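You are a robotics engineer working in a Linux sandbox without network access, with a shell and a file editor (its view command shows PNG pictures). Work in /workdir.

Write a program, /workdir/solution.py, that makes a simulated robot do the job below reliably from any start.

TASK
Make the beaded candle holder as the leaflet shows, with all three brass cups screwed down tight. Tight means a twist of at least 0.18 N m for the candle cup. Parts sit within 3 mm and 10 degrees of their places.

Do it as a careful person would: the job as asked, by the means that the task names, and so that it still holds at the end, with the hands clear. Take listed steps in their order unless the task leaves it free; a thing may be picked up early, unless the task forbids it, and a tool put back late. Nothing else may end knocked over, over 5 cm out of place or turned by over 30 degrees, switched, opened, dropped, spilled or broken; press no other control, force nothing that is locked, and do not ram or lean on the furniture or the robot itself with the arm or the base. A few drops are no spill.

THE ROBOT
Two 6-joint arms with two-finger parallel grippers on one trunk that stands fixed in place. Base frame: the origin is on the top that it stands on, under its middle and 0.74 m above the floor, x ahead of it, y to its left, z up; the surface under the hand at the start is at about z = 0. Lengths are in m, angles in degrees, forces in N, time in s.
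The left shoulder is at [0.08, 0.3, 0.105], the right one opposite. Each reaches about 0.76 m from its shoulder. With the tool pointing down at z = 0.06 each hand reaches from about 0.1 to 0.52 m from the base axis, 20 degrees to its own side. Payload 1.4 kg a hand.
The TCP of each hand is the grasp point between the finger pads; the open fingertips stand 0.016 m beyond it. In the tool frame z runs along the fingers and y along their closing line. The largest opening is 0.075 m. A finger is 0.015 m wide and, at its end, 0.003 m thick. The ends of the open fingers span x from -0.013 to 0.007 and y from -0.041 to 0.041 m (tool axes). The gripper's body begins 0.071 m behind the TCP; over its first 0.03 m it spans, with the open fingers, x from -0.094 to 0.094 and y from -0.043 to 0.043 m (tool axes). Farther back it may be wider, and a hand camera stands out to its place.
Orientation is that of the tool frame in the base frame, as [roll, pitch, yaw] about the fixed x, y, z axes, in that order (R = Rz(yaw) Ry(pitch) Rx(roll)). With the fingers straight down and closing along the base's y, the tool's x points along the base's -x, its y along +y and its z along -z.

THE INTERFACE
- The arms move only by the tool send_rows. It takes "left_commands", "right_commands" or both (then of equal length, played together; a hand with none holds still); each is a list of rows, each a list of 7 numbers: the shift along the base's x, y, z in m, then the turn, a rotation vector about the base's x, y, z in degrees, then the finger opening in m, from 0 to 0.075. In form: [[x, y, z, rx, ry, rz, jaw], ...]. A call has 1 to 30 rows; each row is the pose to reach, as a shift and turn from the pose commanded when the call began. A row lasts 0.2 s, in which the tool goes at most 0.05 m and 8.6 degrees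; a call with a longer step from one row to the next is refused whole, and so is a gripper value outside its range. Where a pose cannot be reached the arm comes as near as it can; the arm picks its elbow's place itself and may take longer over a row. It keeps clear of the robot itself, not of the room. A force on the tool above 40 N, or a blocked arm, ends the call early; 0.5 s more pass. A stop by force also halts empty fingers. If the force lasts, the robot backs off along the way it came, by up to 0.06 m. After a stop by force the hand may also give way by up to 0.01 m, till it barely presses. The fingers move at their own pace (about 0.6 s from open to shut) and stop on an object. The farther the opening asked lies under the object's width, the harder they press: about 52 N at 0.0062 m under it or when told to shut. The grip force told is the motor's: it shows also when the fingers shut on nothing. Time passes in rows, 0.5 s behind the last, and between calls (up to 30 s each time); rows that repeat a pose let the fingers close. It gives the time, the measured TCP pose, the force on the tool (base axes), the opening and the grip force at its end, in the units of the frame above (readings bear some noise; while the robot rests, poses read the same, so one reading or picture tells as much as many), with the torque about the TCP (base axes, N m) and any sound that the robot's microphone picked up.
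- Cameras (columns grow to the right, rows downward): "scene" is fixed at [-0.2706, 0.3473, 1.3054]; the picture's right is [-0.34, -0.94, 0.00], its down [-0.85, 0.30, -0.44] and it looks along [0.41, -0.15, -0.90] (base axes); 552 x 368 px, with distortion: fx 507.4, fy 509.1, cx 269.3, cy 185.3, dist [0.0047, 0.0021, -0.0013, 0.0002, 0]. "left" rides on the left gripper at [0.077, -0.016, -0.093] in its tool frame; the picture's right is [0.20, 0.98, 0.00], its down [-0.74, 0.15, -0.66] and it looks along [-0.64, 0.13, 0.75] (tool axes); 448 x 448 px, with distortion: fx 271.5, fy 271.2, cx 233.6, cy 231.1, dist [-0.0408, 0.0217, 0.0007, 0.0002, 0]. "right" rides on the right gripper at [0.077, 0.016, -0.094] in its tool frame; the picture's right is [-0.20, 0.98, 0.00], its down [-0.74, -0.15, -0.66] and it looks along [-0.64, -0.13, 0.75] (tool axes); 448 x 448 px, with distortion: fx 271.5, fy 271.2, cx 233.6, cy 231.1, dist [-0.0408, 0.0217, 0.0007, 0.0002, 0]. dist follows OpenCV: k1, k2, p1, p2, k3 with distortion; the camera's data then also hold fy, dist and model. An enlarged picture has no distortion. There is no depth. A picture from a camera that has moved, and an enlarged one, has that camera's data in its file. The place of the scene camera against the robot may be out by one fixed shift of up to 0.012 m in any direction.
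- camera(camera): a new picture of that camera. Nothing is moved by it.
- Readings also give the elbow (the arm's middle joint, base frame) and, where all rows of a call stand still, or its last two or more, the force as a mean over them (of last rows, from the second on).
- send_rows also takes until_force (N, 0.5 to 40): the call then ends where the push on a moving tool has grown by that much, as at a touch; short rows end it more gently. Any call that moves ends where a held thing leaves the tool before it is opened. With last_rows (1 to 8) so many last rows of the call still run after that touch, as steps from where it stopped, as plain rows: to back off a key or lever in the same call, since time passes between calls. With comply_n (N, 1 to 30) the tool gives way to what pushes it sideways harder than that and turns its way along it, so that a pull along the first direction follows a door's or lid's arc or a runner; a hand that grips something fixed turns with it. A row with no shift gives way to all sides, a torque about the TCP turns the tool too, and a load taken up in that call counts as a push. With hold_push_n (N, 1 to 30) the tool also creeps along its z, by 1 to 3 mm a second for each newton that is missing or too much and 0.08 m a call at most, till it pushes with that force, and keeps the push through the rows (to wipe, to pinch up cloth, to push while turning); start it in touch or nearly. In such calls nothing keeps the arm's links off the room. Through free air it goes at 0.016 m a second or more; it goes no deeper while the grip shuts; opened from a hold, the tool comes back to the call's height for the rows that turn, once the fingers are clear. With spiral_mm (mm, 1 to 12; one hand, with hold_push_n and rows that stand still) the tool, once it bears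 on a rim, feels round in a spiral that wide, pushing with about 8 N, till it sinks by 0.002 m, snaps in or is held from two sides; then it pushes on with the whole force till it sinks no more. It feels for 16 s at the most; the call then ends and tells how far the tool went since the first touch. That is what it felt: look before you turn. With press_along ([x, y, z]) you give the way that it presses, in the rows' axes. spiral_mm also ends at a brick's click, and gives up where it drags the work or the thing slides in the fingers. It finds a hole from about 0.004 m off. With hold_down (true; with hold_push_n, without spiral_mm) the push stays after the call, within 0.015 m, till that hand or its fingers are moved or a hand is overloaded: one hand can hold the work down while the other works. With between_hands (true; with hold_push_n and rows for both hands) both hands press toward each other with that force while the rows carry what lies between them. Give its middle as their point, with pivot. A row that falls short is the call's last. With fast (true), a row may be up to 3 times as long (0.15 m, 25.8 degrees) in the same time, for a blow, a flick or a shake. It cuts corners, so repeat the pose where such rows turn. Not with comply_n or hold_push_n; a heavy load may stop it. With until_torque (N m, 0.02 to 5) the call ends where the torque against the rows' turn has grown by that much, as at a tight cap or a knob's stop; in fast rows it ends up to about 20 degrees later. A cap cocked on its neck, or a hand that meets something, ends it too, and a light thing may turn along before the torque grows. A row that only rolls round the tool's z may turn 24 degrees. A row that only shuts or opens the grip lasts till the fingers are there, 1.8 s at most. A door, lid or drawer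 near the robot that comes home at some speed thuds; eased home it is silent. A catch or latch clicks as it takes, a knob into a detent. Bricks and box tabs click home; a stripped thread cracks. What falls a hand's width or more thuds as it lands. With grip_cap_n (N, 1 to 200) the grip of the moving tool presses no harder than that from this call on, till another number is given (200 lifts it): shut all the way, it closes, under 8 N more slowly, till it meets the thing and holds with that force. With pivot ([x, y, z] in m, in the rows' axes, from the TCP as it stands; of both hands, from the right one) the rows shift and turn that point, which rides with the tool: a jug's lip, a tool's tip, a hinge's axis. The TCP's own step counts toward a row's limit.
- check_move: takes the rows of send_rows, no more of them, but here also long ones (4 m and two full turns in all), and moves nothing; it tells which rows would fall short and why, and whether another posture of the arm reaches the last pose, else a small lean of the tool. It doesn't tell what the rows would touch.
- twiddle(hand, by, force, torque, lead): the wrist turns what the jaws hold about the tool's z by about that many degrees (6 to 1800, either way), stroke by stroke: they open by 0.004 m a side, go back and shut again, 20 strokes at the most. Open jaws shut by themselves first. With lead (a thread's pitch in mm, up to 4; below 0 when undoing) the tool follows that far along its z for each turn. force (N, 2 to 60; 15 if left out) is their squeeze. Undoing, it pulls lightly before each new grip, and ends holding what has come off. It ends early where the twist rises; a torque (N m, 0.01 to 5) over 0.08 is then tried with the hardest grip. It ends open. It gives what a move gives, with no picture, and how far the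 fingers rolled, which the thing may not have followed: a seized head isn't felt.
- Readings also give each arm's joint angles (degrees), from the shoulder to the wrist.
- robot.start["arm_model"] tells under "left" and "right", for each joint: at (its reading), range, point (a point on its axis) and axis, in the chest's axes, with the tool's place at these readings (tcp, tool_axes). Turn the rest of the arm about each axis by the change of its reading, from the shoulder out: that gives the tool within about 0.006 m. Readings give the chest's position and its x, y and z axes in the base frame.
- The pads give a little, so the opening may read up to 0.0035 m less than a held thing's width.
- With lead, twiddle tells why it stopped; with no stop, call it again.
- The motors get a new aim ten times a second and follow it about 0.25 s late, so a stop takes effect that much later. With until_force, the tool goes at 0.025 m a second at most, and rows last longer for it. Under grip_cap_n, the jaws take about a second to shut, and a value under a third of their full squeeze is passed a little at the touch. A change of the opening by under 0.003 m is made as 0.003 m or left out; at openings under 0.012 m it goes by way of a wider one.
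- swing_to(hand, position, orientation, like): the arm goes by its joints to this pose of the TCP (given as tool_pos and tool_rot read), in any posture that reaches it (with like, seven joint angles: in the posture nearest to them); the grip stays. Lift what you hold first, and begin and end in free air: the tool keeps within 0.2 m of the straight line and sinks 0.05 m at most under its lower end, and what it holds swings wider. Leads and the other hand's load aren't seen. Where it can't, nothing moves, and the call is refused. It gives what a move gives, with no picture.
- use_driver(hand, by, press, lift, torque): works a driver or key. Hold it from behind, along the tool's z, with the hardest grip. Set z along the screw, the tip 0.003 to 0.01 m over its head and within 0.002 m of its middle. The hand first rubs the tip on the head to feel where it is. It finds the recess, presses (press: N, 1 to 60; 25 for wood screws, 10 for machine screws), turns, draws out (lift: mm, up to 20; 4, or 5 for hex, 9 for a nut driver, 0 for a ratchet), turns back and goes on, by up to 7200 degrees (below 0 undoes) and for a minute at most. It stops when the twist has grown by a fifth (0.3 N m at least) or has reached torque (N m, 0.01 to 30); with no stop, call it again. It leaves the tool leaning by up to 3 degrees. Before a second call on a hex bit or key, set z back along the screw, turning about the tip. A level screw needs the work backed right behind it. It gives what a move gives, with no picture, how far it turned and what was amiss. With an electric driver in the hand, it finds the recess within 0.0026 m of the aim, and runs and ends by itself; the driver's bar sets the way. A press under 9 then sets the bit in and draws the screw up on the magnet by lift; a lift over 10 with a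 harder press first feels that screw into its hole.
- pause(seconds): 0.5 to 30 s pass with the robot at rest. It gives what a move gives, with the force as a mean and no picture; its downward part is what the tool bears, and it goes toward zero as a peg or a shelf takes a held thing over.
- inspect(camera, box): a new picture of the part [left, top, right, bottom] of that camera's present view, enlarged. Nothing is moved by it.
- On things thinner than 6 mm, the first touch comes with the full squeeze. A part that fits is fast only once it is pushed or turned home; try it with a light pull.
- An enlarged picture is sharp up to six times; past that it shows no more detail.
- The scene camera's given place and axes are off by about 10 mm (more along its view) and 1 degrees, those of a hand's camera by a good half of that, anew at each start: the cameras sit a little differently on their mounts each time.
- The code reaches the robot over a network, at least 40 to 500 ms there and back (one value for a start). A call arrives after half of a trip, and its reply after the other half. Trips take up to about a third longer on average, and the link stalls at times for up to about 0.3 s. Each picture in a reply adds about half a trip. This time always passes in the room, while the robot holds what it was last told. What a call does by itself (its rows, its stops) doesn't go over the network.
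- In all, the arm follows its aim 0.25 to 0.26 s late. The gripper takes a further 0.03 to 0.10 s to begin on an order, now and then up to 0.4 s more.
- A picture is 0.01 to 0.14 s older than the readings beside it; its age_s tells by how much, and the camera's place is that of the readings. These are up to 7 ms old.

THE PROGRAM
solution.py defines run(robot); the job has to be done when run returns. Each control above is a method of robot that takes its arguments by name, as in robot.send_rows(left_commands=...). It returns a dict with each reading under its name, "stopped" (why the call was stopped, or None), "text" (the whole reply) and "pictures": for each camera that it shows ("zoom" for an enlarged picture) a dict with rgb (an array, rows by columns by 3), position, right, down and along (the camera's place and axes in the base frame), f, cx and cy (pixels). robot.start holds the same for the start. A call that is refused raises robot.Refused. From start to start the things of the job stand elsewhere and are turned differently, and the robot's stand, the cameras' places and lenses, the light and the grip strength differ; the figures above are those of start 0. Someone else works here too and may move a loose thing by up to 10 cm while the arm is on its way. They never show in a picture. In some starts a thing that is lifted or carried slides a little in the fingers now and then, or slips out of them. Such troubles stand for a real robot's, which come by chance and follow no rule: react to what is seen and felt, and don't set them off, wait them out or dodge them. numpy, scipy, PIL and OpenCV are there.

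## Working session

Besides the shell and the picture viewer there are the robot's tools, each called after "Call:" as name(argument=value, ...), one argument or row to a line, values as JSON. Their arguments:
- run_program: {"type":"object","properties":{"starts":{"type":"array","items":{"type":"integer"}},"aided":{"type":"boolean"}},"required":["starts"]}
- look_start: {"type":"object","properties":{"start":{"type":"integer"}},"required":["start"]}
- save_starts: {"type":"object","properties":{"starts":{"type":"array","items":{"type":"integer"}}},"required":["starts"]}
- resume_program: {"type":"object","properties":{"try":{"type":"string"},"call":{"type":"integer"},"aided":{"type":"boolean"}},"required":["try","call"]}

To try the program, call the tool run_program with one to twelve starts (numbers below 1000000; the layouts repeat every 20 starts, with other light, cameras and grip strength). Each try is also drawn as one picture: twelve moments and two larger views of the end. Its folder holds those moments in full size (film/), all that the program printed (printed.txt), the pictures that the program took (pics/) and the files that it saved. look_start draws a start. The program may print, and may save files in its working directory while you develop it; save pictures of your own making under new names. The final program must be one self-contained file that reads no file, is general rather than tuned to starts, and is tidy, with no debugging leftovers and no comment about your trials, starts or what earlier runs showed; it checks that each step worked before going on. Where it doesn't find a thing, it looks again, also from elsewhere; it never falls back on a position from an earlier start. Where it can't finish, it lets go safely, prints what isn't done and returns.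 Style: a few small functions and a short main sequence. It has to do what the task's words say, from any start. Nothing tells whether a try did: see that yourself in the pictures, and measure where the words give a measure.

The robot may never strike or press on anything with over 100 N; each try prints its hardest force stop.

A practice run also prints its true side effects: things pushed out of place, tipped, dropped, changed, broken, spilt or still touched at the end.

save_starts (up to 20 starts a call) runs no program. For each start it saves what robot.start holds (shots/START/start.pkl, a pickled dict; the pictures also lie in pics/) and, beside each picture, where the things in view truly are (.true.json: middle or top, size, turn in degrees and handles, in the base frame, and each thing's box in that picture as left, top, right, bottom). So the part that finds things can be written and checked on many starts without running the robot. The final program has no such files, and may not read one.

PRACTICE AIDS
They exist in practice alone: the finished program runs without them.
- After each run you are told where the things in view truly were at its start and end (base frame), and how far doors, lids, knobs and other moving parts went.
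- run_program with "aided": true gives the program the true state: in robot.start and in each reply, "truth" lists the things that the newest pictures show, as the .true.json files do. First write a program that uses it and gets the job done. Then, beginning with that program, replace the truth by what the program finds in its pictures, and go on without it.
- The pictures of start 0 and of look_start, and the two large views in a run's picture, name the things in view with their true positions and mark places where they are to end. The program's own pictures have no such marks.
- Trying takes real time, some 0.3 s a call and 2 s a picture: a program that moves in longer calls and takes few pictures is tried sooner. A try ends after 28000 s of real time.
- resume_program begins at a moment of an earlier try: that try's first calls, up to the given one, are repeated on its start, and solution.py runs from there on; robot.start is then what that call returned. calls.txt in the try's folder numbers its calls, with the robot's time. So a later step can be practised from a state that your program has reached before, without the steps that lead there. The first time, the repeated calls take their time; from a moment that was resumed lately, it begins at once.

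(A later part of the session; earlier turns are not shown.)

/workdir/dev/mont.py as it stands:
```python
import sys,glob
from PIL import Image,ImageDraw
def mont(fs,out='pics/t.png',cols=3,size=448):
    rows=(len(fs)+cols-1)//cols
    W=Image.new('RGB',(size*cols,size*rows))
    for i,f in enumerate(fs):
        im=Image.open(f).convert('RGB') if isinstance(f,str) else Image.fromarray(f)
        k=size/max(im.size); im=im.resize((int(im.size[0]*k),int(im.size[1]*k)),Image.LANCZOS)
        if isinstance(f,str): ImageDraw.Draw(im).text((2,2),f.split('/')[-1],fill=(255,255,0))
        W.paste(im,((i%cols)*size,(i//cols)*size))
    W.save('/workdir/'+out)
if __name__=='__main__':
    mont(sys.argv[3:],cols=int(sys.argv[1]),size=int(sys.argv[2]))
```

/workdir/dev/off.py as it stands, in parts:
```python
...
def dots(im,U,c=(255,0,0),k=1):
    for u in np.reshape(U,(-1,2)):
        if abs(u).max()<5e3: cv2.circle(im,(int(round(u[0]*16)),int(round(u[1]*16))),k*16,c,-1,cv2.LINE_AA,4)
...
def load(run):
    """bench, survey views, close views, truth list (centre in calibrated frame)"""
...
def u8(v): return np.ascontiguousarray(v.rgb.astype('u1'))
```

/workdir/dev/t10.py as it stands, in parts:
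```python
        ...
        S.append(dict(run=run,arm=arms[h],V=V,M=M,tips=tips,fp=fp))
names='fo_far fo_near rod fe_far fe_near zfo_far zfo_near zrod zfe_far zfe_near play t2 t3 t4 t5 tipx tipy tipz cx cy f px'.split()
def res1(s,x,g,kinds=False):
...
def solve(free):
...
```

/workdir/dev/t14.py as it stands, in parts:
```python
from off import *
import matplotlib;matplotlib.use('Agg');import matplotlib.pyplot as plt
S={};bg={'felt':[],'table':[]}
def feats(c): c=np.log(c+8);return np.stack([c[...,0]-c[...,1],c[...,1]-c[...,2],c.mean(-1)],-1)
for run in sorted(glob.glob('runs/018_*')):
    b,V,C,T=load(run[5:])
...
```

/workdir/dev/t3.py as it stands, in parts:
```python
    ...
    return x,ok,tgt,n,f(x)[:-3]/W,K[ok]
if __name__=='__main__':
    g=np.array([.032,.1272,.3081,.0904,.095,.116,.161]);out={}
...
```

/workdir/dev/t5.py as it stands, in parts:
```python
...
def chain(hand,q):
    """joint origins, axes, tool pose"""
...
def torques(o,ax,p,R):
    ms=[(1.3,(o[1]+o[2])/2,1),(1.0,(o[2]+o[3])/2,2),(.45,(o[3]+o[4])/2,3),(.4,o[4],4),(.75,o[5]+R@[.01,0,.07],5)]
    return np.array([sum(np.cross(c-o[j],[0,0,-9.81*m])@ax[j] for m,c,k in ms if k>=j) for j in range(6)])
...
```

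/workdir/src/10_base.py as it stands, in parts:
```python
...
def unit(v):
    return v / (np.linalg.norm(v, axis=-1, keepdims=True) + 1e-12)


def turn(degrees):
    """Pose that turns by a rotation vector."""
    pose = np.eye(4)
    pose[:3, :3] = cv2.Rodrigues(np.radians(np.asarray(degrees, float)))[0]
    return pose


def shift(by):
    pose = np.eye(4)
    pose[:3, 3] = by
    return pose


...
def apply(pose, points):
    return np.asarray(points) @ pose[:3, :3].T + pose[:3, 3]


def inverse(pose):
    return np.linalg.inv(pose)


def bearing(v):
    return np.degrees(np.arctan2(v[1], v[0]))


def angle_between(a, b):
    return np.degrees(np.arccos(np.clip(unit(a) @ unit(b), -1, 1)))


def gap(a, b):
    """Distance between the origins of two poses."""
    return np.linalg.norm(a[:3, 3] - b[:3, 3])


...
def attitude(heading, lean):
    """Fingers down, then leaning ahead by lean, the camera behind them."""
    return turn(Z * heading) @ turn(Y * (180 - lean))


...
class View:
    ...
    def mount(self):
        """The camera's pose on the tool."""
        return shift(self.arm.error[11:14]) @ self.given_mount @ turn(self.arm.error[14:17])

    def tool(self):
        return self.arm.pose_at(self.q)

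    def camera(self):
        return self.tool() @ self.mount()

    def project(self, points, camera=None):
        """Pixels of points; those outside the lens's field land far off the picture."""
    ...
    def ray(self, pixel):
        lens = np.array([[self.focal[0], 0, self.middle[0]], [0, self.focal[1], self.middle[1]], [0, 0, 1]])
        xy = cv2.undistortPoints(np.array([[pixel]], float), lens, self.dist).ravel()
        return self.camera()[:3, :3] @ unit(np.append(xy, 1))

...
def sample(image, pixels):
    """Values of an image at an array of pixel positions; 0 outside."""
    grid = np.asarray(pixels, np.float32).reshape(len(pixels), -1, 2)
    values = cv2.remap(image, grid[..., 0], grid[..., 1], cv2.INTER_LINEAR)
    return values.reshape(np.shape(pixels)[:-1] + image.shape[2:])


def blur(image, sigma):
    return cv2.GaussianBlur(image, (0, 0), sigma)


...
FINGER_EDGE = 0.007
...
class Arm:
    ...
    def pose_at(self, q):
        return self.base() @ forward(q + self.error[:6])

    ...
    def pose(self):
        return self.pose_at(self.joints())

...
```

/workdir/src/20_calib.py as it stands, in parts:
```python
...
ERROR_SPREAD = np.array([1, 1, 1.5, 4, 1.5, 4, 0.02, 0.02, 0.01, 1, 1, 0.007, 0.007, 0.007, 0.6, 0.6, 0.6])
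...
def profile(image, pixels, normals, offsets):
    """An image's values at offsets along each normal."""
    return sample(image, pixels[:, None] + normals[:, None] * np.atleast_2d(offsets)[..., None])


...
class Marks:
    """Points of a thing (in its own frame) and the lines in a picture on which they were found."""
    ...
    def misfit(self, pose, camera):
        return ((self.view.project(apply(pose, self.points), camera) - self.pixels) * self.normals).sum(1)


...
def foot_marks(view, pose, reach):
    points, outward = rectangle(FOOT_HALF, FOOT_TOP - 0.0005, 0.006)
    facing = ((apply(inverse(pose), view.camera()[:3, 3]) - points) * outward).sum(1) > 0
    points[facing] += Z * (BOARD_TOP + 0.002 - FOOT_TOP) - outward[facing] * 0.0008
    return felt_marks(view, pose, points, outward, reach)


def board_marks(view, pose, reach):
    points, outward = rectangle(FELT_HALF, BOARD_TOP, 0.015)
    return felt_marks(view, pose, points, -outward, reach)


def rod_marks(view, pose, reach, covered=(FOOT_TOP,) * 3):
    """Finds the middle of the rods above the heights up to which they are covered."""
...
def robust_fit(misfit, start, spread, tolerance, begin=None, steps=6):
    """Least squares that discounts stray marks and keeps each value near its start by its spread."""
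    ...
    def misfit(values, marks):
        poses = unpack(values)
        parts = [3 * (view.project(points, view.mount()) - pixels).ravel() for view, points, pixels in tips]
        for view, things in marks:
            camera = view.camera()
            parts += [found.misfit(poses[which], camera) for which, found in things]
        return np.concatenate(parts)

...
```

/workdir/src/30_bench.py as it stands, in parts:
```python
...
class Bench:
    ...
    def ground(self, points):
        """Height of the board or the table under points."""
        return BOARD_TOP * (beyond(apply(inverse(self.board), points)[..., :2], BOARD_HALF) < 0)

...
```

```bash
cd /workdir && python - <<'E'
s=open('dev/t14.py').read()
s=s.replace("import matplotlib;matplotlib.use('Agg');import matplotlib.pyplot as plt\n","")
s=s[:s.index('fig,ax')]+'''im=np.full((600,1400,3),255,'u1')
col=dict(zip(sorted(S),[(150,150,150),(200,180,0),(255,0,255),(0,0,0),(150,90,40),(0,170,170),(255,80,0)]))
for k in sorted(S):
    x=np.vstack(S[k]);print(k,len(x),np.percentile(x,[10,50,90],axis=0).T.astype(float).round(2).tolist())
    dots(im,np.c_[350+x[:,0]*250,500-x[:,1]*250],col[k]);dots(im,np.c_[1050+x[:,0]*250,300-x[:,2]*200],col[k])
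cv2.imwrite('pics/t.png',im[...,::-1])
'''
open('dev/t14.py','w').write(s)
E
python dev/t14.py
```

```text
felt [-0.1541  0.0738 -0.0237] [0.0385 0.0254 0.1106]
table [-0.0455 -0.0626  5.0146] [0.0301 0.0287 0.1815]
bg 4065 [[-0.31, -0.13, -0.0], [0.0, 0.08, 0.17], [-0.3, 0.0, 0.15]]
candle cup 1680 [[0.04, 0.22, 0.43], [0.51, 1.0, 1.47], [-1.17, -0.62, 0.06]]
disc bead 1164 [[-0.12, -0.05, 0.04], [0.05, 0.09, 0.15], [-0.15, 0.45, 0.66]]
faceted bead 444 [[-0.14, -0.06, 0.01], [-0.08, -0.03, 0.04], [-1.41, -0.7, -0.23]]
large bead 1104 [[0.04, 0.13, 0.23], [0.24, 0.34, 0.44], [-0.47, 0.05, 0.33]]
round bead 1416 [[-0.98, -0.84, -0.65], [-0.01, 0.03, 0.1], [-0.68, -0.22, 0.11]]
small bead 864 [[0.32, 0.49, 0.63], [0.35, 0.61, 0.73], [-0.71, -0.17, 0.18]]
```

View /workdir/pics/t.png

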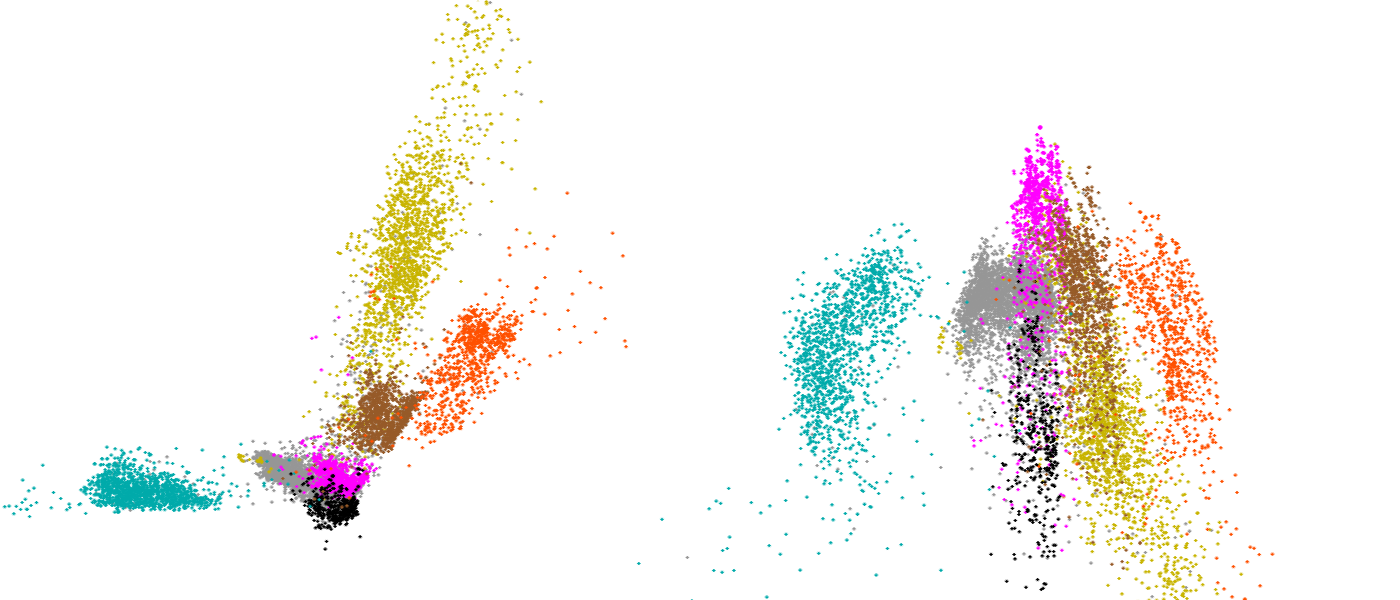

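```bash
cd /workdir && cat > src/25_parts.py <<'E'


# ---------------------------------------------------------------- the parts, and fitting them to a picture

def rings(outline, count=40):
    """Points on circles about the z axis, given by their radii and heights."""
    angles = np.arange(count) * 2 * np.pi / count
    return np.array([(r * np.cos(a), r * np.sin(a), z) for r, z in outline for a in angles])


class Kind:
    """A sort of part: round about its z axis, with its origin half way up. It consists of convex pieces,
    the top one first, and shows rims (radius, height). Its colour is a mean and a spread of colour_code."""

    def __init__(self, name, pieces, rims, colour, grip_width, grip_height, pad):
        self.name, self.pieces, self.rims, self.colour = name, [rings(p) for p in pieces], rims, np.array(colour)
        self.grip_width, self.grip_height, self.pad = grip_width, grip_height, np.array(pad)
        self.points = np.vstack(self.pieces)
        self.radius, self.height = self.points[:, 0].max(), np.ptp(self.points[:, 2])
        self.bulk = np.linalg.norm(self.points, axis=1).max()

    def grip(self, lean):
        """The tool's pose on the part."""
        return shift(Z * self.grip_height) @ attitude(0, lean) @ shift(-self.pad)


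def bead(name, radius, face, height, colour, levels=np.sin(np.linspace(-np.pi / 2, np.pi / 2, 13))):
    outline = [(np.sqrt(radius ** 2 - (radius ** 2 - face ** 2) * s ** 2), s * height / 2) for s in levels]
    return Kind(name, [outline], [(0.0038, height / 2), (0.0038, -height / 2)], colour,
                2 * radius, 0, (0, 0, max(0.007, 0.019 - 0.4 * height)))


KINDS = LARGE, SMALL, DISC, ROUND, FACETED, CUP = (
    bead("large bead", 0.019, 0.008, 0.033, [(0.17, 0.23, 0), (0.1, 0.12, 0.6)]),
    bead("small bead", 0.013, 0.006, 0.021, [(0.5, 0.45, -0.2), (0.16, 0.22, 0.7)]),
    bead("disc bead", 0.018, 0.01, 0.016, [(-0.02, -0.02, 0.55), (0.09, 0.09, 0.25)]),
    bead("round bead", 0.015, 0.0065, 0.026, [(-0.8, -0.08, -0.2), (0.28, 0.12, 0.7)]),
    bead("faceted bead", 0.0155, 0.007, 0.024, [(-0.03, -0.12, -0.9), (0.09, 0.1, 0.45)], (-1, -0.35, 0.35, 1)),
    Kind("candle cup", [[(0.013, 0.018), (0.013, -0.003)], [(0.0215, -0.003), (0.0215, -0.005)],
                        [(0.008, -0.005), (0.008, -0.018)]], [(0.013, 0.018), (0.011, 0.018)],
         [(0.22, 0.9, -0.5), (0.18, 0.42, 1)], 0.026, 0.012, (-0.002, 0, 0.007)))


class Part:
    def __init__(self, kind, pose):
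        self.kind, self.pose = kind, pose


def pointing(axis):
    """A turn that takes the z axis to the given one."""
    return turn(Z * bearing(axis)) @ turn(Y * angle_between(Z, axis))


def tilt_of(pose):
    return angle_between(pose[:3, 2], Z)


def loop_marks(points, pixels, spacing):
    """Evenly spaced points along a closed convex line in a picture, with its outward normals."""
    closed = np.vstack([np.hstack([points, pixels])] * 2)[:len(points) + 1]
    way = np.append(0, np.cumsum(np.linalg.norm(np.diff(closed[:, 3:], axis=0), axis=1)))
    stops = np.arange(spacing / 2, way[-1], spacing)
    leg = np.searchsorted(way, stops) - 1
    step = closed[leg + 1] - closed[leg]
    marks = closed[leg] + step * ((stops - way[leg]) / (way[leg + 1] - way[leg]))[:, None]
    normals = unit(step[:, :2:-1] * [1, -1])
    return marks[:, :3], normals * np.sign(((marks[:, 3:] - pixels.mean(0)) * normals).sum(1))[:, None]


class Sight:
    """A picture made ready for fitting parts to its edges. Poses are given in the tool's frame."""

    def __init__(self, view):
        self.view, self.mount = view, view.mount()
        rgb = blur(view.rgb, 0.9)
        gx, gy = (cv2.Sobel(rgb, cv2.CV_32F, *order) / 8 / (blur(rgb, 4) + 15) for order in ((1, 0), (0, 1)))
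        self.tensor = np.dstack([(gx * gx).mean(2), (gx * gy).mean(2), (gy * gy).mean(2)])
        self.grey = np.log(rgb.mean(2) + 8)

    def pixels(self, pose, points):
        return self.view.project(apply(pose, points), self.mount)

    def scale(self, pose):
        """Pixels to a metre at the part."""
        return self.view.focal[0] / gap(pose, self.mount)

    def edges(self, kind, pose):
        """Points on the edges that a part shows, and the edges' normals in the picture."""
        eye, spacing = apply(inverse(pose), self.mount[:3, 3]), 0.002 * self.scale(pose)
        found, nearer = [], []
        for piece in kind.pieces[::1 if eye[2] > 0 else -1]:
            pixels = self.pixels(pose, piece)
            hull = cv2.convexHull(np.float32(pixels), returnPoints=False).ravel()
            points, normals = loop_marks(piece[hull], pixels[hull], spacing)
            pixels, free = self.pixels(pose, points), np.ones(len(points), bool)
            for their_pixels, their_normals in nearer:
                free &= ((pixels[:, None] - their_pixels) * their_normals).sum(2).max(1) > spacing / 4
            nearer.append((pixels, normals))
            found.append((points[free], normals[free]))
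        for radius, z in kind.rims:
            if (eye[2] - z) * np.sign(z) > 0.1 * np.linalg.norm(eye):
                points = rings([(radius, z)], 24)
                found.append(loop_marks(points, self.pixels(pose, points), spacing * (0.5 + 40 * radius)))
        points, normals = map(np.vstack, zip(*found))
        shown = ~self.behind_finger(apply(pose, points))
        return points[shown], normals[shown]

    def behind_finger(self, points):
        eye, hidden = self.mount[:3, 3], False
        for x in (FINGER_EDGE, 0, -0.01, -0.02):
            share = np.minimum((x - eye[0]) / (points[:, :1] - eye[0]), 1)
            x, y, z = (eye + (points - eye) * share).T
            beyond_face = abs(y) - self.view.opening / 2
            hidden |= (x < FINGER_EDGE + 1e-4) & (z < 0.017 + np.minimum(0, x + 0.005)) & (beyond_face > 0)\
                & (beyond_face < 0.004 + 0.35 * (0.016 - z))
        return hidden

    def strength(self, pixels, normals, offsets):
        """How clearly an edge runs across each normal at the offsets along it."""
        xx, xy, yy = np.moveaxis(profile(self.tensor, pixels, normals, offsets), -1, 0)
        nx, ny = normals[:, :1], normals[:, 1:]
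        crossing = np.maximum(xx * nx * nx + 2 * xy * nx * ny + yy * ny * ny, 0)
        return np.sqrt(crossing) - np.sqrt(np.maximum(xx + yy - crossing, 0))

    def marks(self, kind, pose, reach):
        """The clearest edge within reach of each of the part's edge points."""
        points, normals = self.edges(kind, pose)
        pixels, reach = self.pixels(pose, points), max(reach * self.scale(pose), 1.5)
        offsets = np.linspace(-reach, reach, 2 * int(reach * 1.5) + 3)
        strength = self.strength(pixels, normals, offsets)
        best = (np.sqrt(np.maximum(strength, 0)) * (1 - 0.5 * (offsets / reach) ** 2))[:, 1:-1].argmax(1) + 1
        before, peak, after = (strength[np.arange(len(best)), best + n] for n in (-1, 0, 1))
        finer = np.clip((after - before) / (2 * np.maximum(2 * peak - before - after, 1e-6)), -1, 1)
        pixels = pixels + normals * (offsets[best] + finer * (offsets[1] - offsets[0]))[:, None]
        return Marks(self.view, points, pixels, normals, peak > 0.006)

    def fit(self, kind, start, spread, reaches):
        """Moves a pose, by about its spread in x, y, z and about x and y, till the edges agree."""
        def moved(values):
            return start @ shift(values[:3]) @ turn([*values[3:], 0])

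        values = np.zeros(5)
        for reach in reaches:
            marks, scale = self.marks(kind, moved(values), reach), self.scale(start)
            if len(marks.points) > 8:
                values = robust_fit(lambda v: marks.misfit(moved(v), self.mount) / scale, np.zeros(5), spread,
                                    max(reach / 3, 0.4 / scale), begin=values, steps=2)
        return moved(values)

    def evidence(self, kind, pose):
        """The share of the part's edge points that lie on an edge, and their number."""
        points, normals = self.edges(kind, pose)
        slack = max(0.5, 0.0003 * self.scale(pose))
        strength = self.strength(self.pixels(pose, points), normals, [-slack, 0, slack]).max(1)
        return np.clip(strength / 0.025, 0, 1).sum() / max(len(points), 1), len(points)
E
cat > dev/t15.py <<'E'
from off import *
K={k.name:k for k in KINDS}
def draw(s,kind,pose,im=None,c=(255,0,0)):
    im=u8(s.view) if im is None else im
    P,n=s.edges(kind,pose);dots(im,s.pixels(pose,P),c);return im
def closeups(runs):
    for run in runs:
        b,V,C,T=load(run);L=[t for t in T if t['name'] in K]
        for v in C[1::2]:
            t=L[v.index]
            if any(np.allclose(x['centre'],t['centre'],atol=.002) for x in v.truth): yield run,v,t
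RUNS=[r[5:] for r in sorted(glob.glob('runs/018_*'))]
if __name__=='__main__':
    ims=[];seen={}
    for run,v,t in closeups(RUNS):
        if 3<t['tilt']<177: continue
        k=K[t['name']];s=Sight(v);t0=time.time()
        p=s.fit(k,inverse(v.tool())@shift(t['p']),np.array([.005,.005,.005,5,5]),(.003,.002,.001,.0006,.0006))
        w=v.tool()@p
        seen[k.name]=seen.get(k.name,0)+1
        if seen[k.name] in(1,2,5):
            print(run,k.name,((w[:3,3]-t['p'])*1e3).round(1),round(tilt_of(w),1),s.evidence(k,p),round(time.time()-t0,3))
            ims.append((k.name,draw(s,k,p)[70:378,70:378]))
    mont([i for _,i in sorted(ims,key=lambda e:e[0])],cols=6,size=300)
E
python dev/t15.py
```

```text
018_start0 large bead [ 3.2 -2.5 -1.6] 7.7 (np.float64(0.5047828922453993), 82) 0.009
018_start0 large bead [ 2.3 -1.5  4.6] 2.0 (np.float64(1.0), 80) 0.009
018_start0 small bead [0.  1.6 0.8] 2.9 (np.float64(1.0), 61) 0.009
018_start0 disc bead [-1.9  0.   3.7] 8.9 (np.float64(1.0), 72) 0.009
018_start0 disc bead [0.2 0.1 3.7] 5.7 (np.float64(1.0), 76) 0.009
018_start0 round bead [-1.2  0.1  2.8] 4.2 (np.float64(1.0), 66) 0.009
018_start0 round bead [ 0.8 -1.   3. ] 1.9 (np.float64(1.0), 67) 0.008
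018_start0 faceted bead [-0.7 -5.5  6.1] 11.1 (np.float64(0.8111655637829085), 64) 0.008
018_start0 faceted bead [1.2 1.3 1.7] 2.9 (np.float64(0.9641153900730999), 68) 0.008
018_start0 candle cup [-1.4 -0.3  4. ] 4.4 (np.float64(0.6688337542068029), 182) 0.014
018_start0 candle cup [ 1.5  2.9 -2.7] 0.7 (np.float64(0.770016779730256), 182) 0.013
018_start11 small bead [1.4 0.3 0.5] 3.0 (np.float64(0.9669358116022231), 60) 0.008
018_start17 large bead [-0.8 -1.6  4.7] 2.3 (np.float64(0.9821715229059993), 78) 0.009
018_start17 small bead [0.  1.3 2.4] 3.3 (np.float64(1.0), 59) 0.008
018_start17 disc bead [ 6.4 -0.1 -4.9] 10.1 (np.float64(0.45482135619621633), 68) 0.008
018_start17 round bead [-0.  -0.3  2.2] 2.8 (np.float64(1.0), 67) 0.008
018_start17 faceted bead [ 2.6  5.  -4. ] 9.7 (np.float64(0.6668240422314321), 65) 0.007
018_start17 candle cup [ 2.1  0.6 -0.1] 0.8 (np.float64(0.8823607688141184), 177) 0.013
```

View /workdir/pics/t.png

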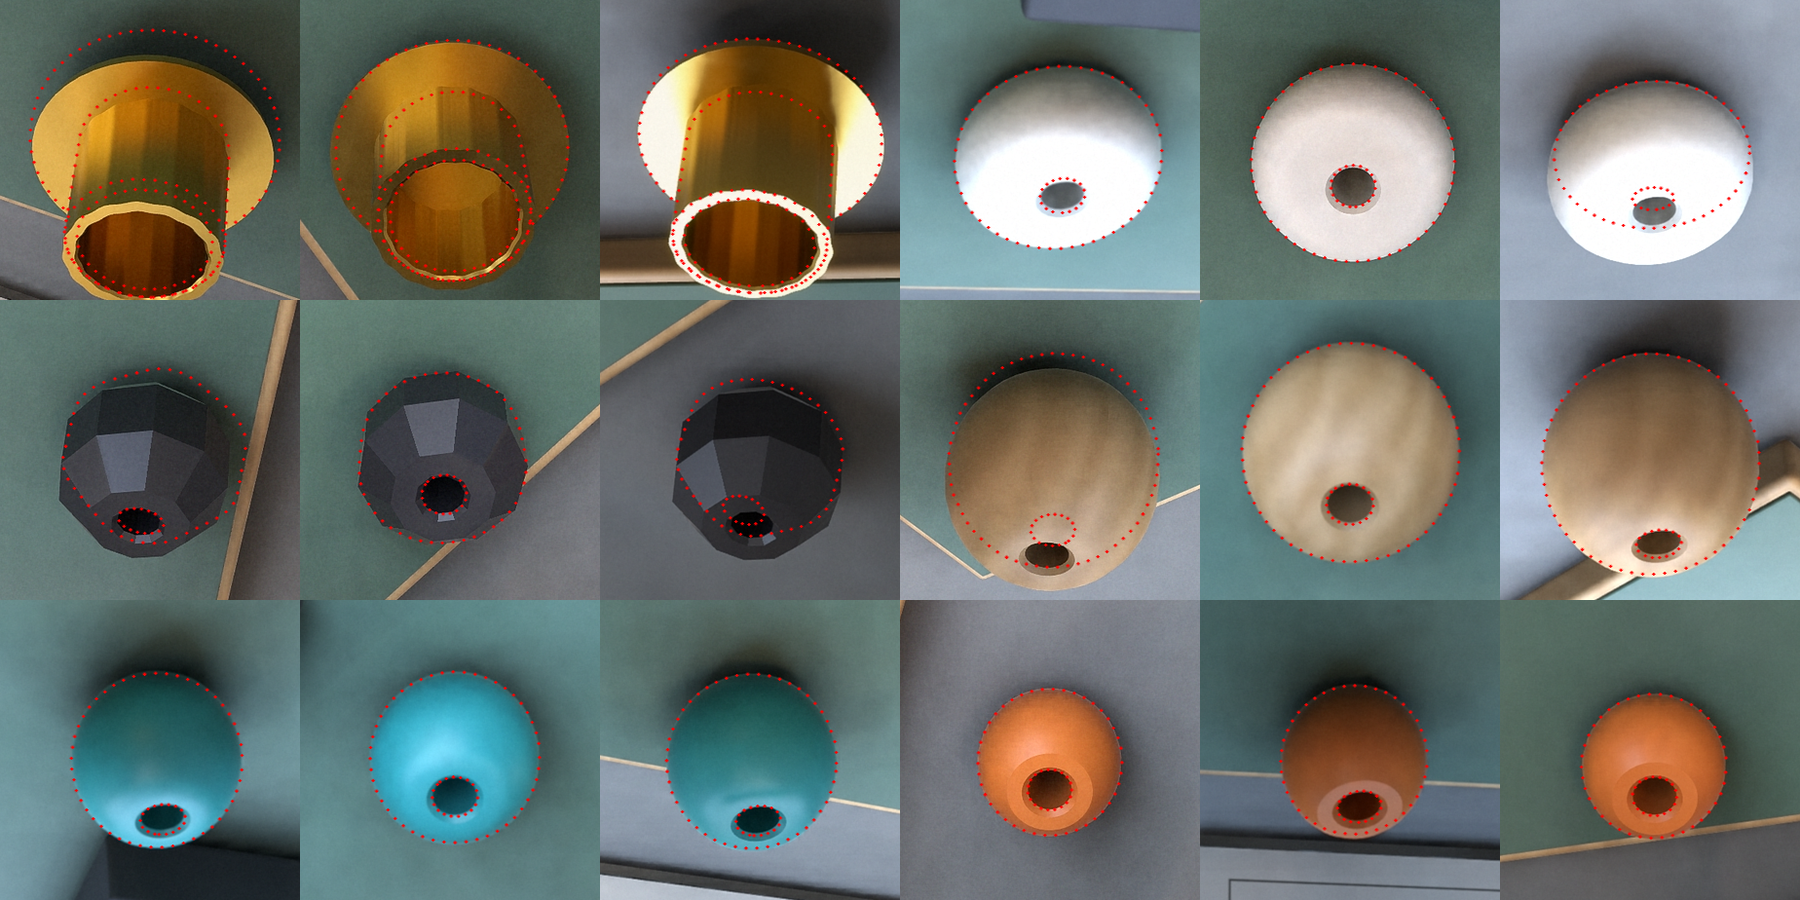

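```bash
cd /workdir && python - <<'E'
p='src/25_parts.py';s=open(p).read()
s=s.replace('''    def evidence(self, kind, pose):''','''    def slide(self, kind, pose, span):
        """Slides a pose across the line of sight to where its edges agree best. Gives that agreement too."""
        points, normals = self.edges(kind, pose)
        step = np.linspace(-span, span, 2 * int(span / 0.001) + 1)
        shifts = np.stack(np.meshgrid(step, step), -1).reshape(-1, 2)
        pixels = self.pixels(pose, points)[:, None] + shifts * self.scale(pose)
        agreement = (np.minimum(crossing(sample(self.coarse, pixels), normals) / 0.02, 1) - 0.3).sum(0)
        best = agreement.argmax()
        return agreement[best], shift(self.mount[:3, :2] @ shifts[best]) @ pose

    def evidence(self, kind, pose):''')
s=s.replace('''        xx, xy, yy = np.moveaxis(profile(self.tensor, pixels, normals, offsets), -1, 0)
        nx, ny = normals[:, :1], normals[:, 1:]
        crossing = np.maximum(xx * nx * nx + 2 * xy * nx * ny + yy * ny * ny, 0)
        return np.sqrt(crossing) - np.sqrt(np.maximum(xx + yy - crossing, 0))
''','''        return crossing(profile(self.tensor, pixels, normals, offsets), normals)
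''')
s=s.replace('''class Sight:''','''def crossing(tensors, normals):
    """By how much the picture changes more along each normal than across it."""
    xx, xy, yy = np.moveaxis(tensors, -1, 0)
    nx, ny = normals[:, :1], normals[:, 1:]
    along = np.maximum(xx * nx * nx + 2 * xy * nx * ny + yy * ny * ny, 0)
    return np.sqrt(along) - np.sqrt(np.maximum(xx + yy - along, 0))


class Sight:''')
s=s.replace('''        self.grey =''','''        self.coarse = blur(self.tensor, view.focal[0] / 400)
        self.grey =''')
s=s.replace('''[(0.0038, height / 2), (0.0038, -height / 2)]''','''[(r, side * (height / 2 - depth)) for side in (-1, 1) for r, depth in HOLE]''')
s=s.replace('''def bead(name''','''HOLE = [(0.0047, 0), (0.0036, 0.001)]  # radius and depth of the two ends of its chamfer


def bead(name''')
open(p,'w').write(s)
E
cat > dev/t16.py <<'E'
from t15 import *
def mk(name,x):
    if name=='candle cup':
        k=Kind(name,[[(x[0],.018),(x[0],x[1])],[(x[2],x[3]),(x[2],x[4])],[(x[5],x[4]),(x[5],-.018)]],[(x[0],.018),(x[6],x[7])],CUP.colour,0,0,(0,0,0));return k
    h=x[2]
    if name=='faceted bead': o=[(x[1],-h),(x[0],-x[3]),(x[0],x[3]),(x[1],h)]
    else:
        s=np.sin(np.linspace(-np.pi/2,np.pi/2,13));p=x[3]*1000
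        o=[((x[0]**p-(x[0]**p-x[1]**p)*abs(t)**p)**(1/p),t*h) for t in s]
    return Kind(name,[o],[(r,sd*(h-d)) for sd in(-1,1) for r,d in((x[4],0),(x[5],x[6]))],K[name].colour,0,0,(0,0,0))
H=[4.7,3.6,1]
X0={'large bead':[19,8,16.5,2]+H,'small bead':[13,6,10.5,2]+H,'disc bead':[18,11,8,2]+H,'round bead':[15,6.5,13,2]+H,'faceted bead':[14.7,7,12,5]+H,'candle cup':[13,-4,21.5,-4,-6,8,11,18]}
D={}
for run,v,t in closeups(RUNS):
    if not 3<t['tilt']<177: D.setdefault(t['name'],[]).append((Sight(v),t))
ims=[]
for name,L in D.items():
    x=np.array(X0[name],float)*1e-3;k=mk(name,x);P=[s.slide(k,inverse(s.view.tool())@shift(t['p']),.007)[1] for s,t in L]
    for it in range(5):
        k=mk(name,x);sp=np.array([.004,.004,.004,.3,.3])
        P=[s.fit(k,inverse(s.view.tool())@shift((s.view.tool()@p)[:3,3]),sp,(.0015,.001,.0006) if it<2 else (.0006,)) for (s,t),p in zip(L,P)]
        M=[s.marks(k,p,.0012 if it<2 else .0006) for (s,t),p in zip(L,P)]
        def res(y):
            kk=mk(name,np.r_[x[0],y[:len(x)-1]]);out=[]
            for (s,t),p,m,d in zip(L,P,M,y[len(x)-1:].reshape(-1,3)):
                pp=shift(d)@p
                # distance of found pixels to the dense model edges
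                old=Sight.scale;Sight.scale=lambda a,b:old(a,b)/4
                pts,n=s.edges(kk,pp);Sight.scale=old;u=s.pixels(pp,pts)
                j=(np.linalg.norm(m.pixels[:,None]-u,axis=2)+30*(1-m.normals@n.T)).argmin(1)
                out.append(((u[j]-m.pixels)*n[j]).sum(1))
            return np.concatenate(out)
        y0=np.r_[x[1:],np.zeros(3*len(L))];spr=np.r_[np.full(len(x)-1,.001),np.full(3*len(L),.004)]
        r=res(y0);J=np.column_stack([(res(y0+d*.05*spr)-res(y0-d*.05*spr))/.1 for d in np.eye(len(y0))]);w=1/(.5+r*r)
        y=y0+spr*np.linalg.solve(J.T@(J*w[:,None])+4*np.eye(len(y0)),-J.T@(w*r));x[1:]=y[:len(x)-1];P=[shift(d)@p for d,p in zip(y[len(x)-1:].reshape(-1,3),P)]
    print(name,(x*1e3).round(2),'med',np.median(abs(r)).round(2))
    for (s,t),p in zip(L,P):
        w=s.view.tool()@p;e=w[:3,3]-t['p'];ray=t['p']-s.view.camera()[:3,3]
        print('   ',(e*1e3).round(1),'depth%',round(100*e@ray/(ray@ray),1),end='')
    print();ims+=[draw(L[i][0],mk(name,x),P[i])[50:398,50:398] for i in(0,-2)]
mont(ims,cols=6,size=300)
E
time python dev/t16.py
```

```text
large bead [19.    9.46 16.53  1.99  4.75  3.72  1.05] med 0.18
    [ 2.  -1.5  4. ] depth% -0.5    [ 2.1 -1.3  3.9] depth% -2.7    [1.8 0.1 2.9] depth% -0.6    [1.4 0.2 2.3] depth% -1.3    [-0.3 -0.9  4.2] depth% -2.1    [-0.1 -2.   4.5] depth% -2.9    [ 0.7 -0.8  2.5] depth% -0.7    [ 0.3 -2.4  3.1] depth% -2.2
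small bead [13.    7.53 10.71  1.89  4.79  3.75  1.13] med 0.29
    [0.1 1.6 0.7] depth% 0.0    [2.  0.4 0.1] depth% 0.9    [ 0.3 -0.8  0.7] depth% -0.1    [2.3 2.3 1.6] depth% 0.7    [0.  1.4 2.2] depth% -0.7    [ 0.8  0.  -0.2] depth% 0.2    [ 2.3  2.  -0.5] depth% 0.8
disc bead [18.   13.5   8.1   2.09  4.65  3.68  1.08] med 0.37
    [-2.   0.   3.5] depth% -2.3    [0.  0.1 4. ] depth% -2.0    [ 1.4 -1.1  3.3] depth% -1.4    [ 0.4 -0.1  3.9] depth% -1.9    [ 0.3 -1.   4.9] depth% -1.9    [-1.2 -2.8  5.3] depth% -3.5    [ 0.  -0.2  2.4] depth% -1.1    [ 0.8 -1.2  2.4] depth% -1.3
round bead [15.    7.51 13.12  1.97  4.74  3.71  1.11] med 0.35
    [-0.6  0.3  2. ] depth% -1.0    [ 0.7 -0.9  2.8] depth% -1.7    [3.  1.7 3.7] depth% -0.1    [0.4 0.6 3.9] depth% -1.9    [0.6 0.  1.7] depth% -0.4    [1.9 0.  1.4] depth% 0.1    [ 0.9 -0.4  1.9] depth% -0.8
faceted bead [14.7   8.59 12.11  4.79  4.65  3.64  1.11] med 0.54
    [1.  2.1 2.4] depth% -0.0    [0.9 1.7 1.1] depth% -0.4    [-0.5 -1.1  2.7] depth% -0.7    [ 1.2 -0.4  1.4] depth% -0.4    [0.5 2.5 2.5] depth% -0.0    [-0.3  2.3  1.1] depth% 0.1
candle cup [13.   -4.42 21.29 -3.6  -5.55  8.   11.14 17.64] med 1.13
    [3.  0.9 3.1] depth% 0.0    [0.7 0.3 3.7] depth% -1.6    [2.3 2.3 4.6] depth% -0.7    [1.2 1.2 4.5] depth% -2.2    [0.3 1.1 2.3] depth% -0.9    [-1.9 -0.7  5.5] depth% -3.0
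real	0m31.271s
user	0m31.022s
sys	0m0.246s
```

View /workdir/pics/t.png

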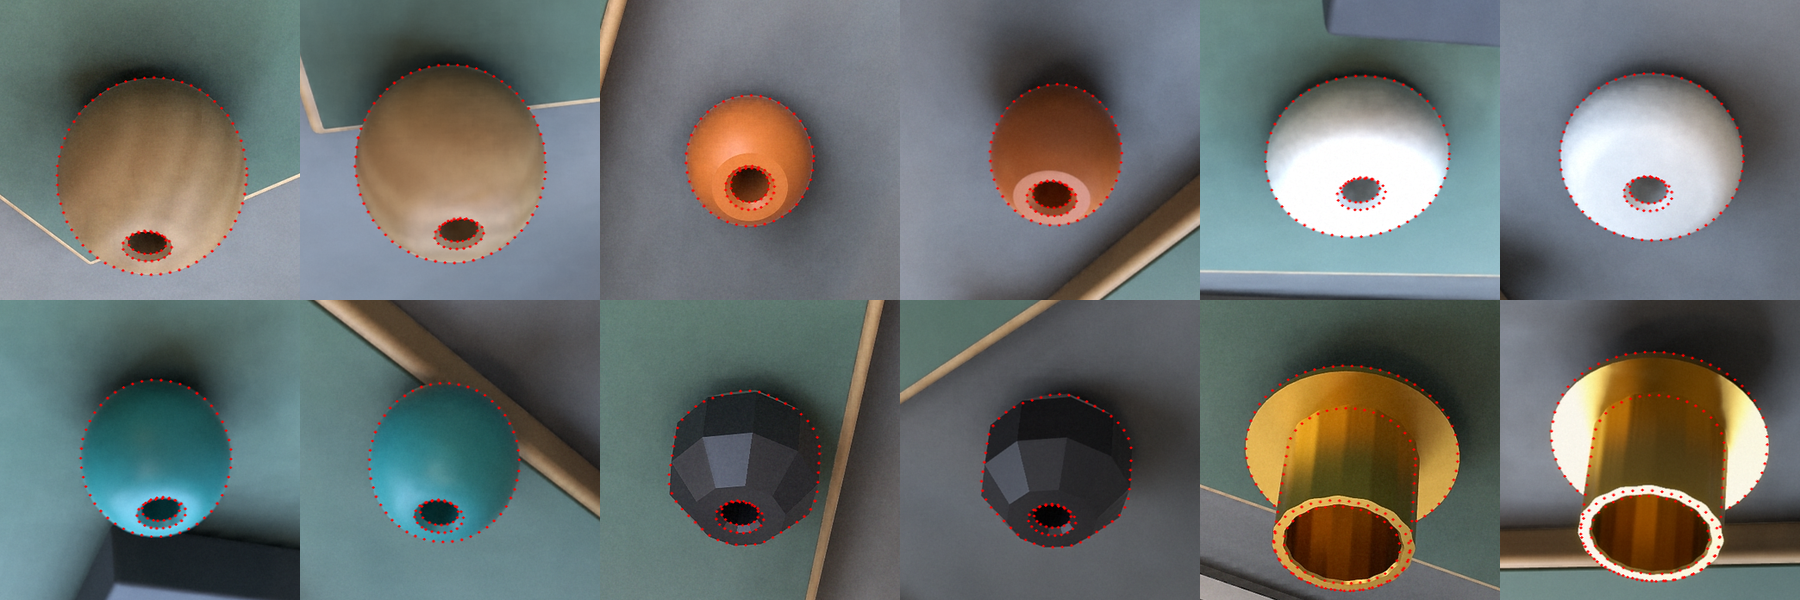

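```bash
cd /workdir && python - <<'E'
p='src/25_parts.py';s=open(p).read()
s=s.replace('(0.0036, 0.001)]','(0.0037, 0.001)]')
s=s.replace('0.019, 0.008, 0.033','0.019, 0.0094, 0.033').replace('0.013, 0.006, 0.021','0.013, 0.0076, 0.021').replace('0.018, 0.01, 0.016','0.018, 0.0135, 0.016').replace('0.015, 0.0065, 0.026','0.015, 0.0075, 0.026')
s=s.replace('0.0155, 0.007, 0.024','0.0156, 0.0086, 0.024').replace('(-1, -0.35, 0.35, 1)','(-1, -0.4, 0.4, 1)')
s=s.replace('''[[(0.013, 0.018), (0.013, -0.003)], [(0.0215, -0.003), (0.0215, -0.005)],
                        [(0.008, -0.005), (0.008, -0.018)]], [(0.013, 0.018), (0.011, 0.018)]''','''[[(0.0131, 0.018), (0.0131, -0.004)], [(0.0215, -0.004), (0.0215, -0.006)],
                        [(0.008, -0.006), (0.008, -0.018)]], [(0.0131, 0.018), (0.0111, 0.018), (0.0215, -0.004)]''')
s=s.replace('(0.0215, -0.004)]\n','(0.0215, -0.004)]\n').replace(', (0.0111, 0.018), (0.0215, -0.004)]',', (0.0111, 0.018)]')
open(p,'w').write(s)
E
cat > dev/t17.py <<'E'
from t15 import *
import t5
S=[]
for run in RUNS:
    b,V,C,T=load(run);L=[t for t in T if t['name'] in K]
    if not C: continue
    for a in b.arms:
        M=[];P=[]
        for v in V+C[::2]:
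            if v.arm is not a: continue
            o,ax,p,R=t5.chain(a.hand,v.q);v.tau=t5.torques(o,ax,p,R);v.low=not any(v is w for w in V);r=7 if v.low else 2.5
            M.append((v,[(b.foot,foot_marks(v,b.foot,r)),(b.foot,rod_marks(v,b.foot,r)),(b.board,board_marks(v,b.board,r))]))
        for v in C[1::2]:
            t=L[v.index]
            if v.arm is not a or 3<t['tilt']<177 or not any(np.allclose(x['centre'],t['centre'],atol=.002) for x in v.truth): continue
            s=Sight(v);k=K[t['name']];p=s.slide(k,inverse(v.tool())@shift(t['p']),.007)[1];p=s.fit(k,p,np.array([.005,.005,.005,1,1]),(.002,.001,.0006))
            o,ax,pp,R=t5.chain(a.hand,v.q);v.tau=t5.torques(o,ax,pp,R)
            z=float(b.ground(t['p']))+k.height/2
            P.append((v,apply(inverse(v.mount()),p[:3,3]),np.r_[t['p'][:2],z]))
        S.append(dict(arm=a,M=M,P=P,x=a.error.copy(),run=run))
pickle.dump(S,open('dev/t17.pkl','wb')) if 0 else None
names='t2 t3 t4 t5 s2 s3 s4 f'.split()
def cam(a,v,g):
    q=v.q.copy();q[1:5]+=g[:4]*(v.tau[1:5]-[4,3,.5,0]);q[1:4]+=g[4:7]*(q[1:4]-[0,100,70])/100
    return a.pose_at(q)@v.mount()
def res(s,x,g,parts=False):
    a=s['arm'];a.error=x;out=[];low=[]
    for v,ms in s['M']:
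        c=cam(a,v,g);f=v.focal;v.focal=f*(1+g[7]*.01);r=np.concatenate([m.misfit(p,c)[::3] for p,m in ms]);v.focal=f;out.append(r);low+=[v.low]*len(r)
    e=np.array([(apply(cam(a,v,g),l*[1,1,1+g[7]*.01])-p)*1e3 for v,l,p in s['P']]).reshape(-1,3)
    if parts: return np.concatenate(out),np.array(low),e
    return np.concatenate(out+[(e*[1,1,3]).ravel()*W,(x[11:14]-s['x'][11:14])*3e3])
def solve(free):
    g=np.zeros(len(names));idx=[names.index(n) for n in free.split()];X0=[s['x'].copy() for s in S];n=len(idx)
    for it in range(4):
        H=np.zeros((n+17*len(S),)*2);b=np.zeros(len(H))
        for i,(s,x) in enumerate(zip(S,X0)):
            r=res(s,x,g);J=np.zeros((len(r),len(H)))
            for j,k in enumerate(idx): gg=g.copy();gg[k]+=1e-3;J[:,j]=(res(s,x,gg)-r)/1e-3
            for j in range(17): xx=x.copy();xx[j]+=ERROR_SPREAD[j]*1e-3;J[:,n+17*i+j]=(res(s,xx,g)-r)/1e-3
            w=1/(4+r**2);H+=J.T@(J*w[:,None]);b-=J.T@(w*r)
        d=np.linalg.solve(H+np.eye(len(H)),b-np.r_[g[idx],np.concatenate([x/ERROR_SPREAD for x in X0])]);g[idx]+=d[:n]
        X0=[x+d[n+17*i:n+17*i+17]*ERROR_SPREAD for i,x in enumerate(X0)]
    R=[res(s,x,g,True) for s,x in zip(S,X0)];r,low,e=[np.concatenate(c) for c in zip(*R)]
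    print('W',W,{names[k]:round(float(g[k]),2) for k in idx},'med high/low',np.median(abs(r[~low])).round(2),np.median(abs(r[low])).round(2),'parts mean',e.mean(0).round(1),'sd',e.std(0).round(1))
W=0;solve('');solve('t2 t3 t4 t5')
W=1;solve('');solve('t2 t3 t4 t5');solve('s2 s3 s4');solve('f');solve('t2 t3 t4 t5 s2 s3 s4 f')
E
time python dev/t17.py; grep -n "def torques" -A8 dev/t5.py
```

```text
W 0 {} med high/low 0.3 0.58 parts mean [-0.3 -0.   1.6] sd [0.8 0.9 1.4]
W 0 {'t2': 0.03, 't3': 0.13, 't4': 0.27, 't5': 0.7} med high/low 0.29 0.53 parts mean [-0.3 -0.   1.3] sd [0.8 0.8 1.2]
W 1 {} med high/low 0.31 0.57 parts mean [-0.1  0.1  1.1] sd [0.8 0.7 1.1]
W 1 {'t2': 0.03, 't3': 0.14, 't4': 0.27, 't5': 0.8} med high/low 0.3 0.49 parts mean [-0.2  0.1  0.9] sd [0.7 0.7 1. ]
W 1 {'s2': 0.43, 's3': 0.12, 's4': -0.73} med high/low 0.3 0.56 parts mean [-0.2  0.   1. ] sd [0.7 0.7 1.1]
W 1 {'f': -0.22} med high/low 0.31 0.58 parts mean [-0.1  0.1  1.1] sd [0.8 0.7 1.1]
W 1 {'t2': 0.08, 't3': 0.13, 't4': 0.44, 't5': 1.0, 's2': -0.36, 's3': 0.27, 's4': 0.4, 'f': 0.22} med high/low 0.29 0.53 parts mean [-0.1  0.1  0.8] sd [0.7 0.7 1. ]
13:def torques(o,ax,p,R):
14-    ms=[(1.3,(o[1]+o[2])/2,1),(1.0,(o[2]+o[3])/2,2),(.45,(o[3]+o[4])/2,3),(.4,o[4],4),(.75,o[5]+R@[.01,0,.07],5)]
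15-    return np.array([sum(np.cross(c-o[j],[0,0,-9.81*m])@ax[j] for m,c,k in ms if k>=j) for j in range(6)])
16-def camR(p): return np.c_[p['right'],p['down'],p['along']]
17-def load(run,h):
18-    L=[e for e in pickle.load(open(f'runs/{run}/fit.pkl','rb')) if e['cam']==h]
19-    for e in L:
20-        p,R=pose(e['r'],h);e['q']=ik(h,p,R);o,ax,p2,R2=chain(h,e['q']);assert abs(p2-p).max()<1e-6 and abs(R-R2).max()<1e-6
21-        e['tau']=torques(o,ax,p,R)
real	0m25.564s
user	0m45.008s
sys	0m0.368s
```

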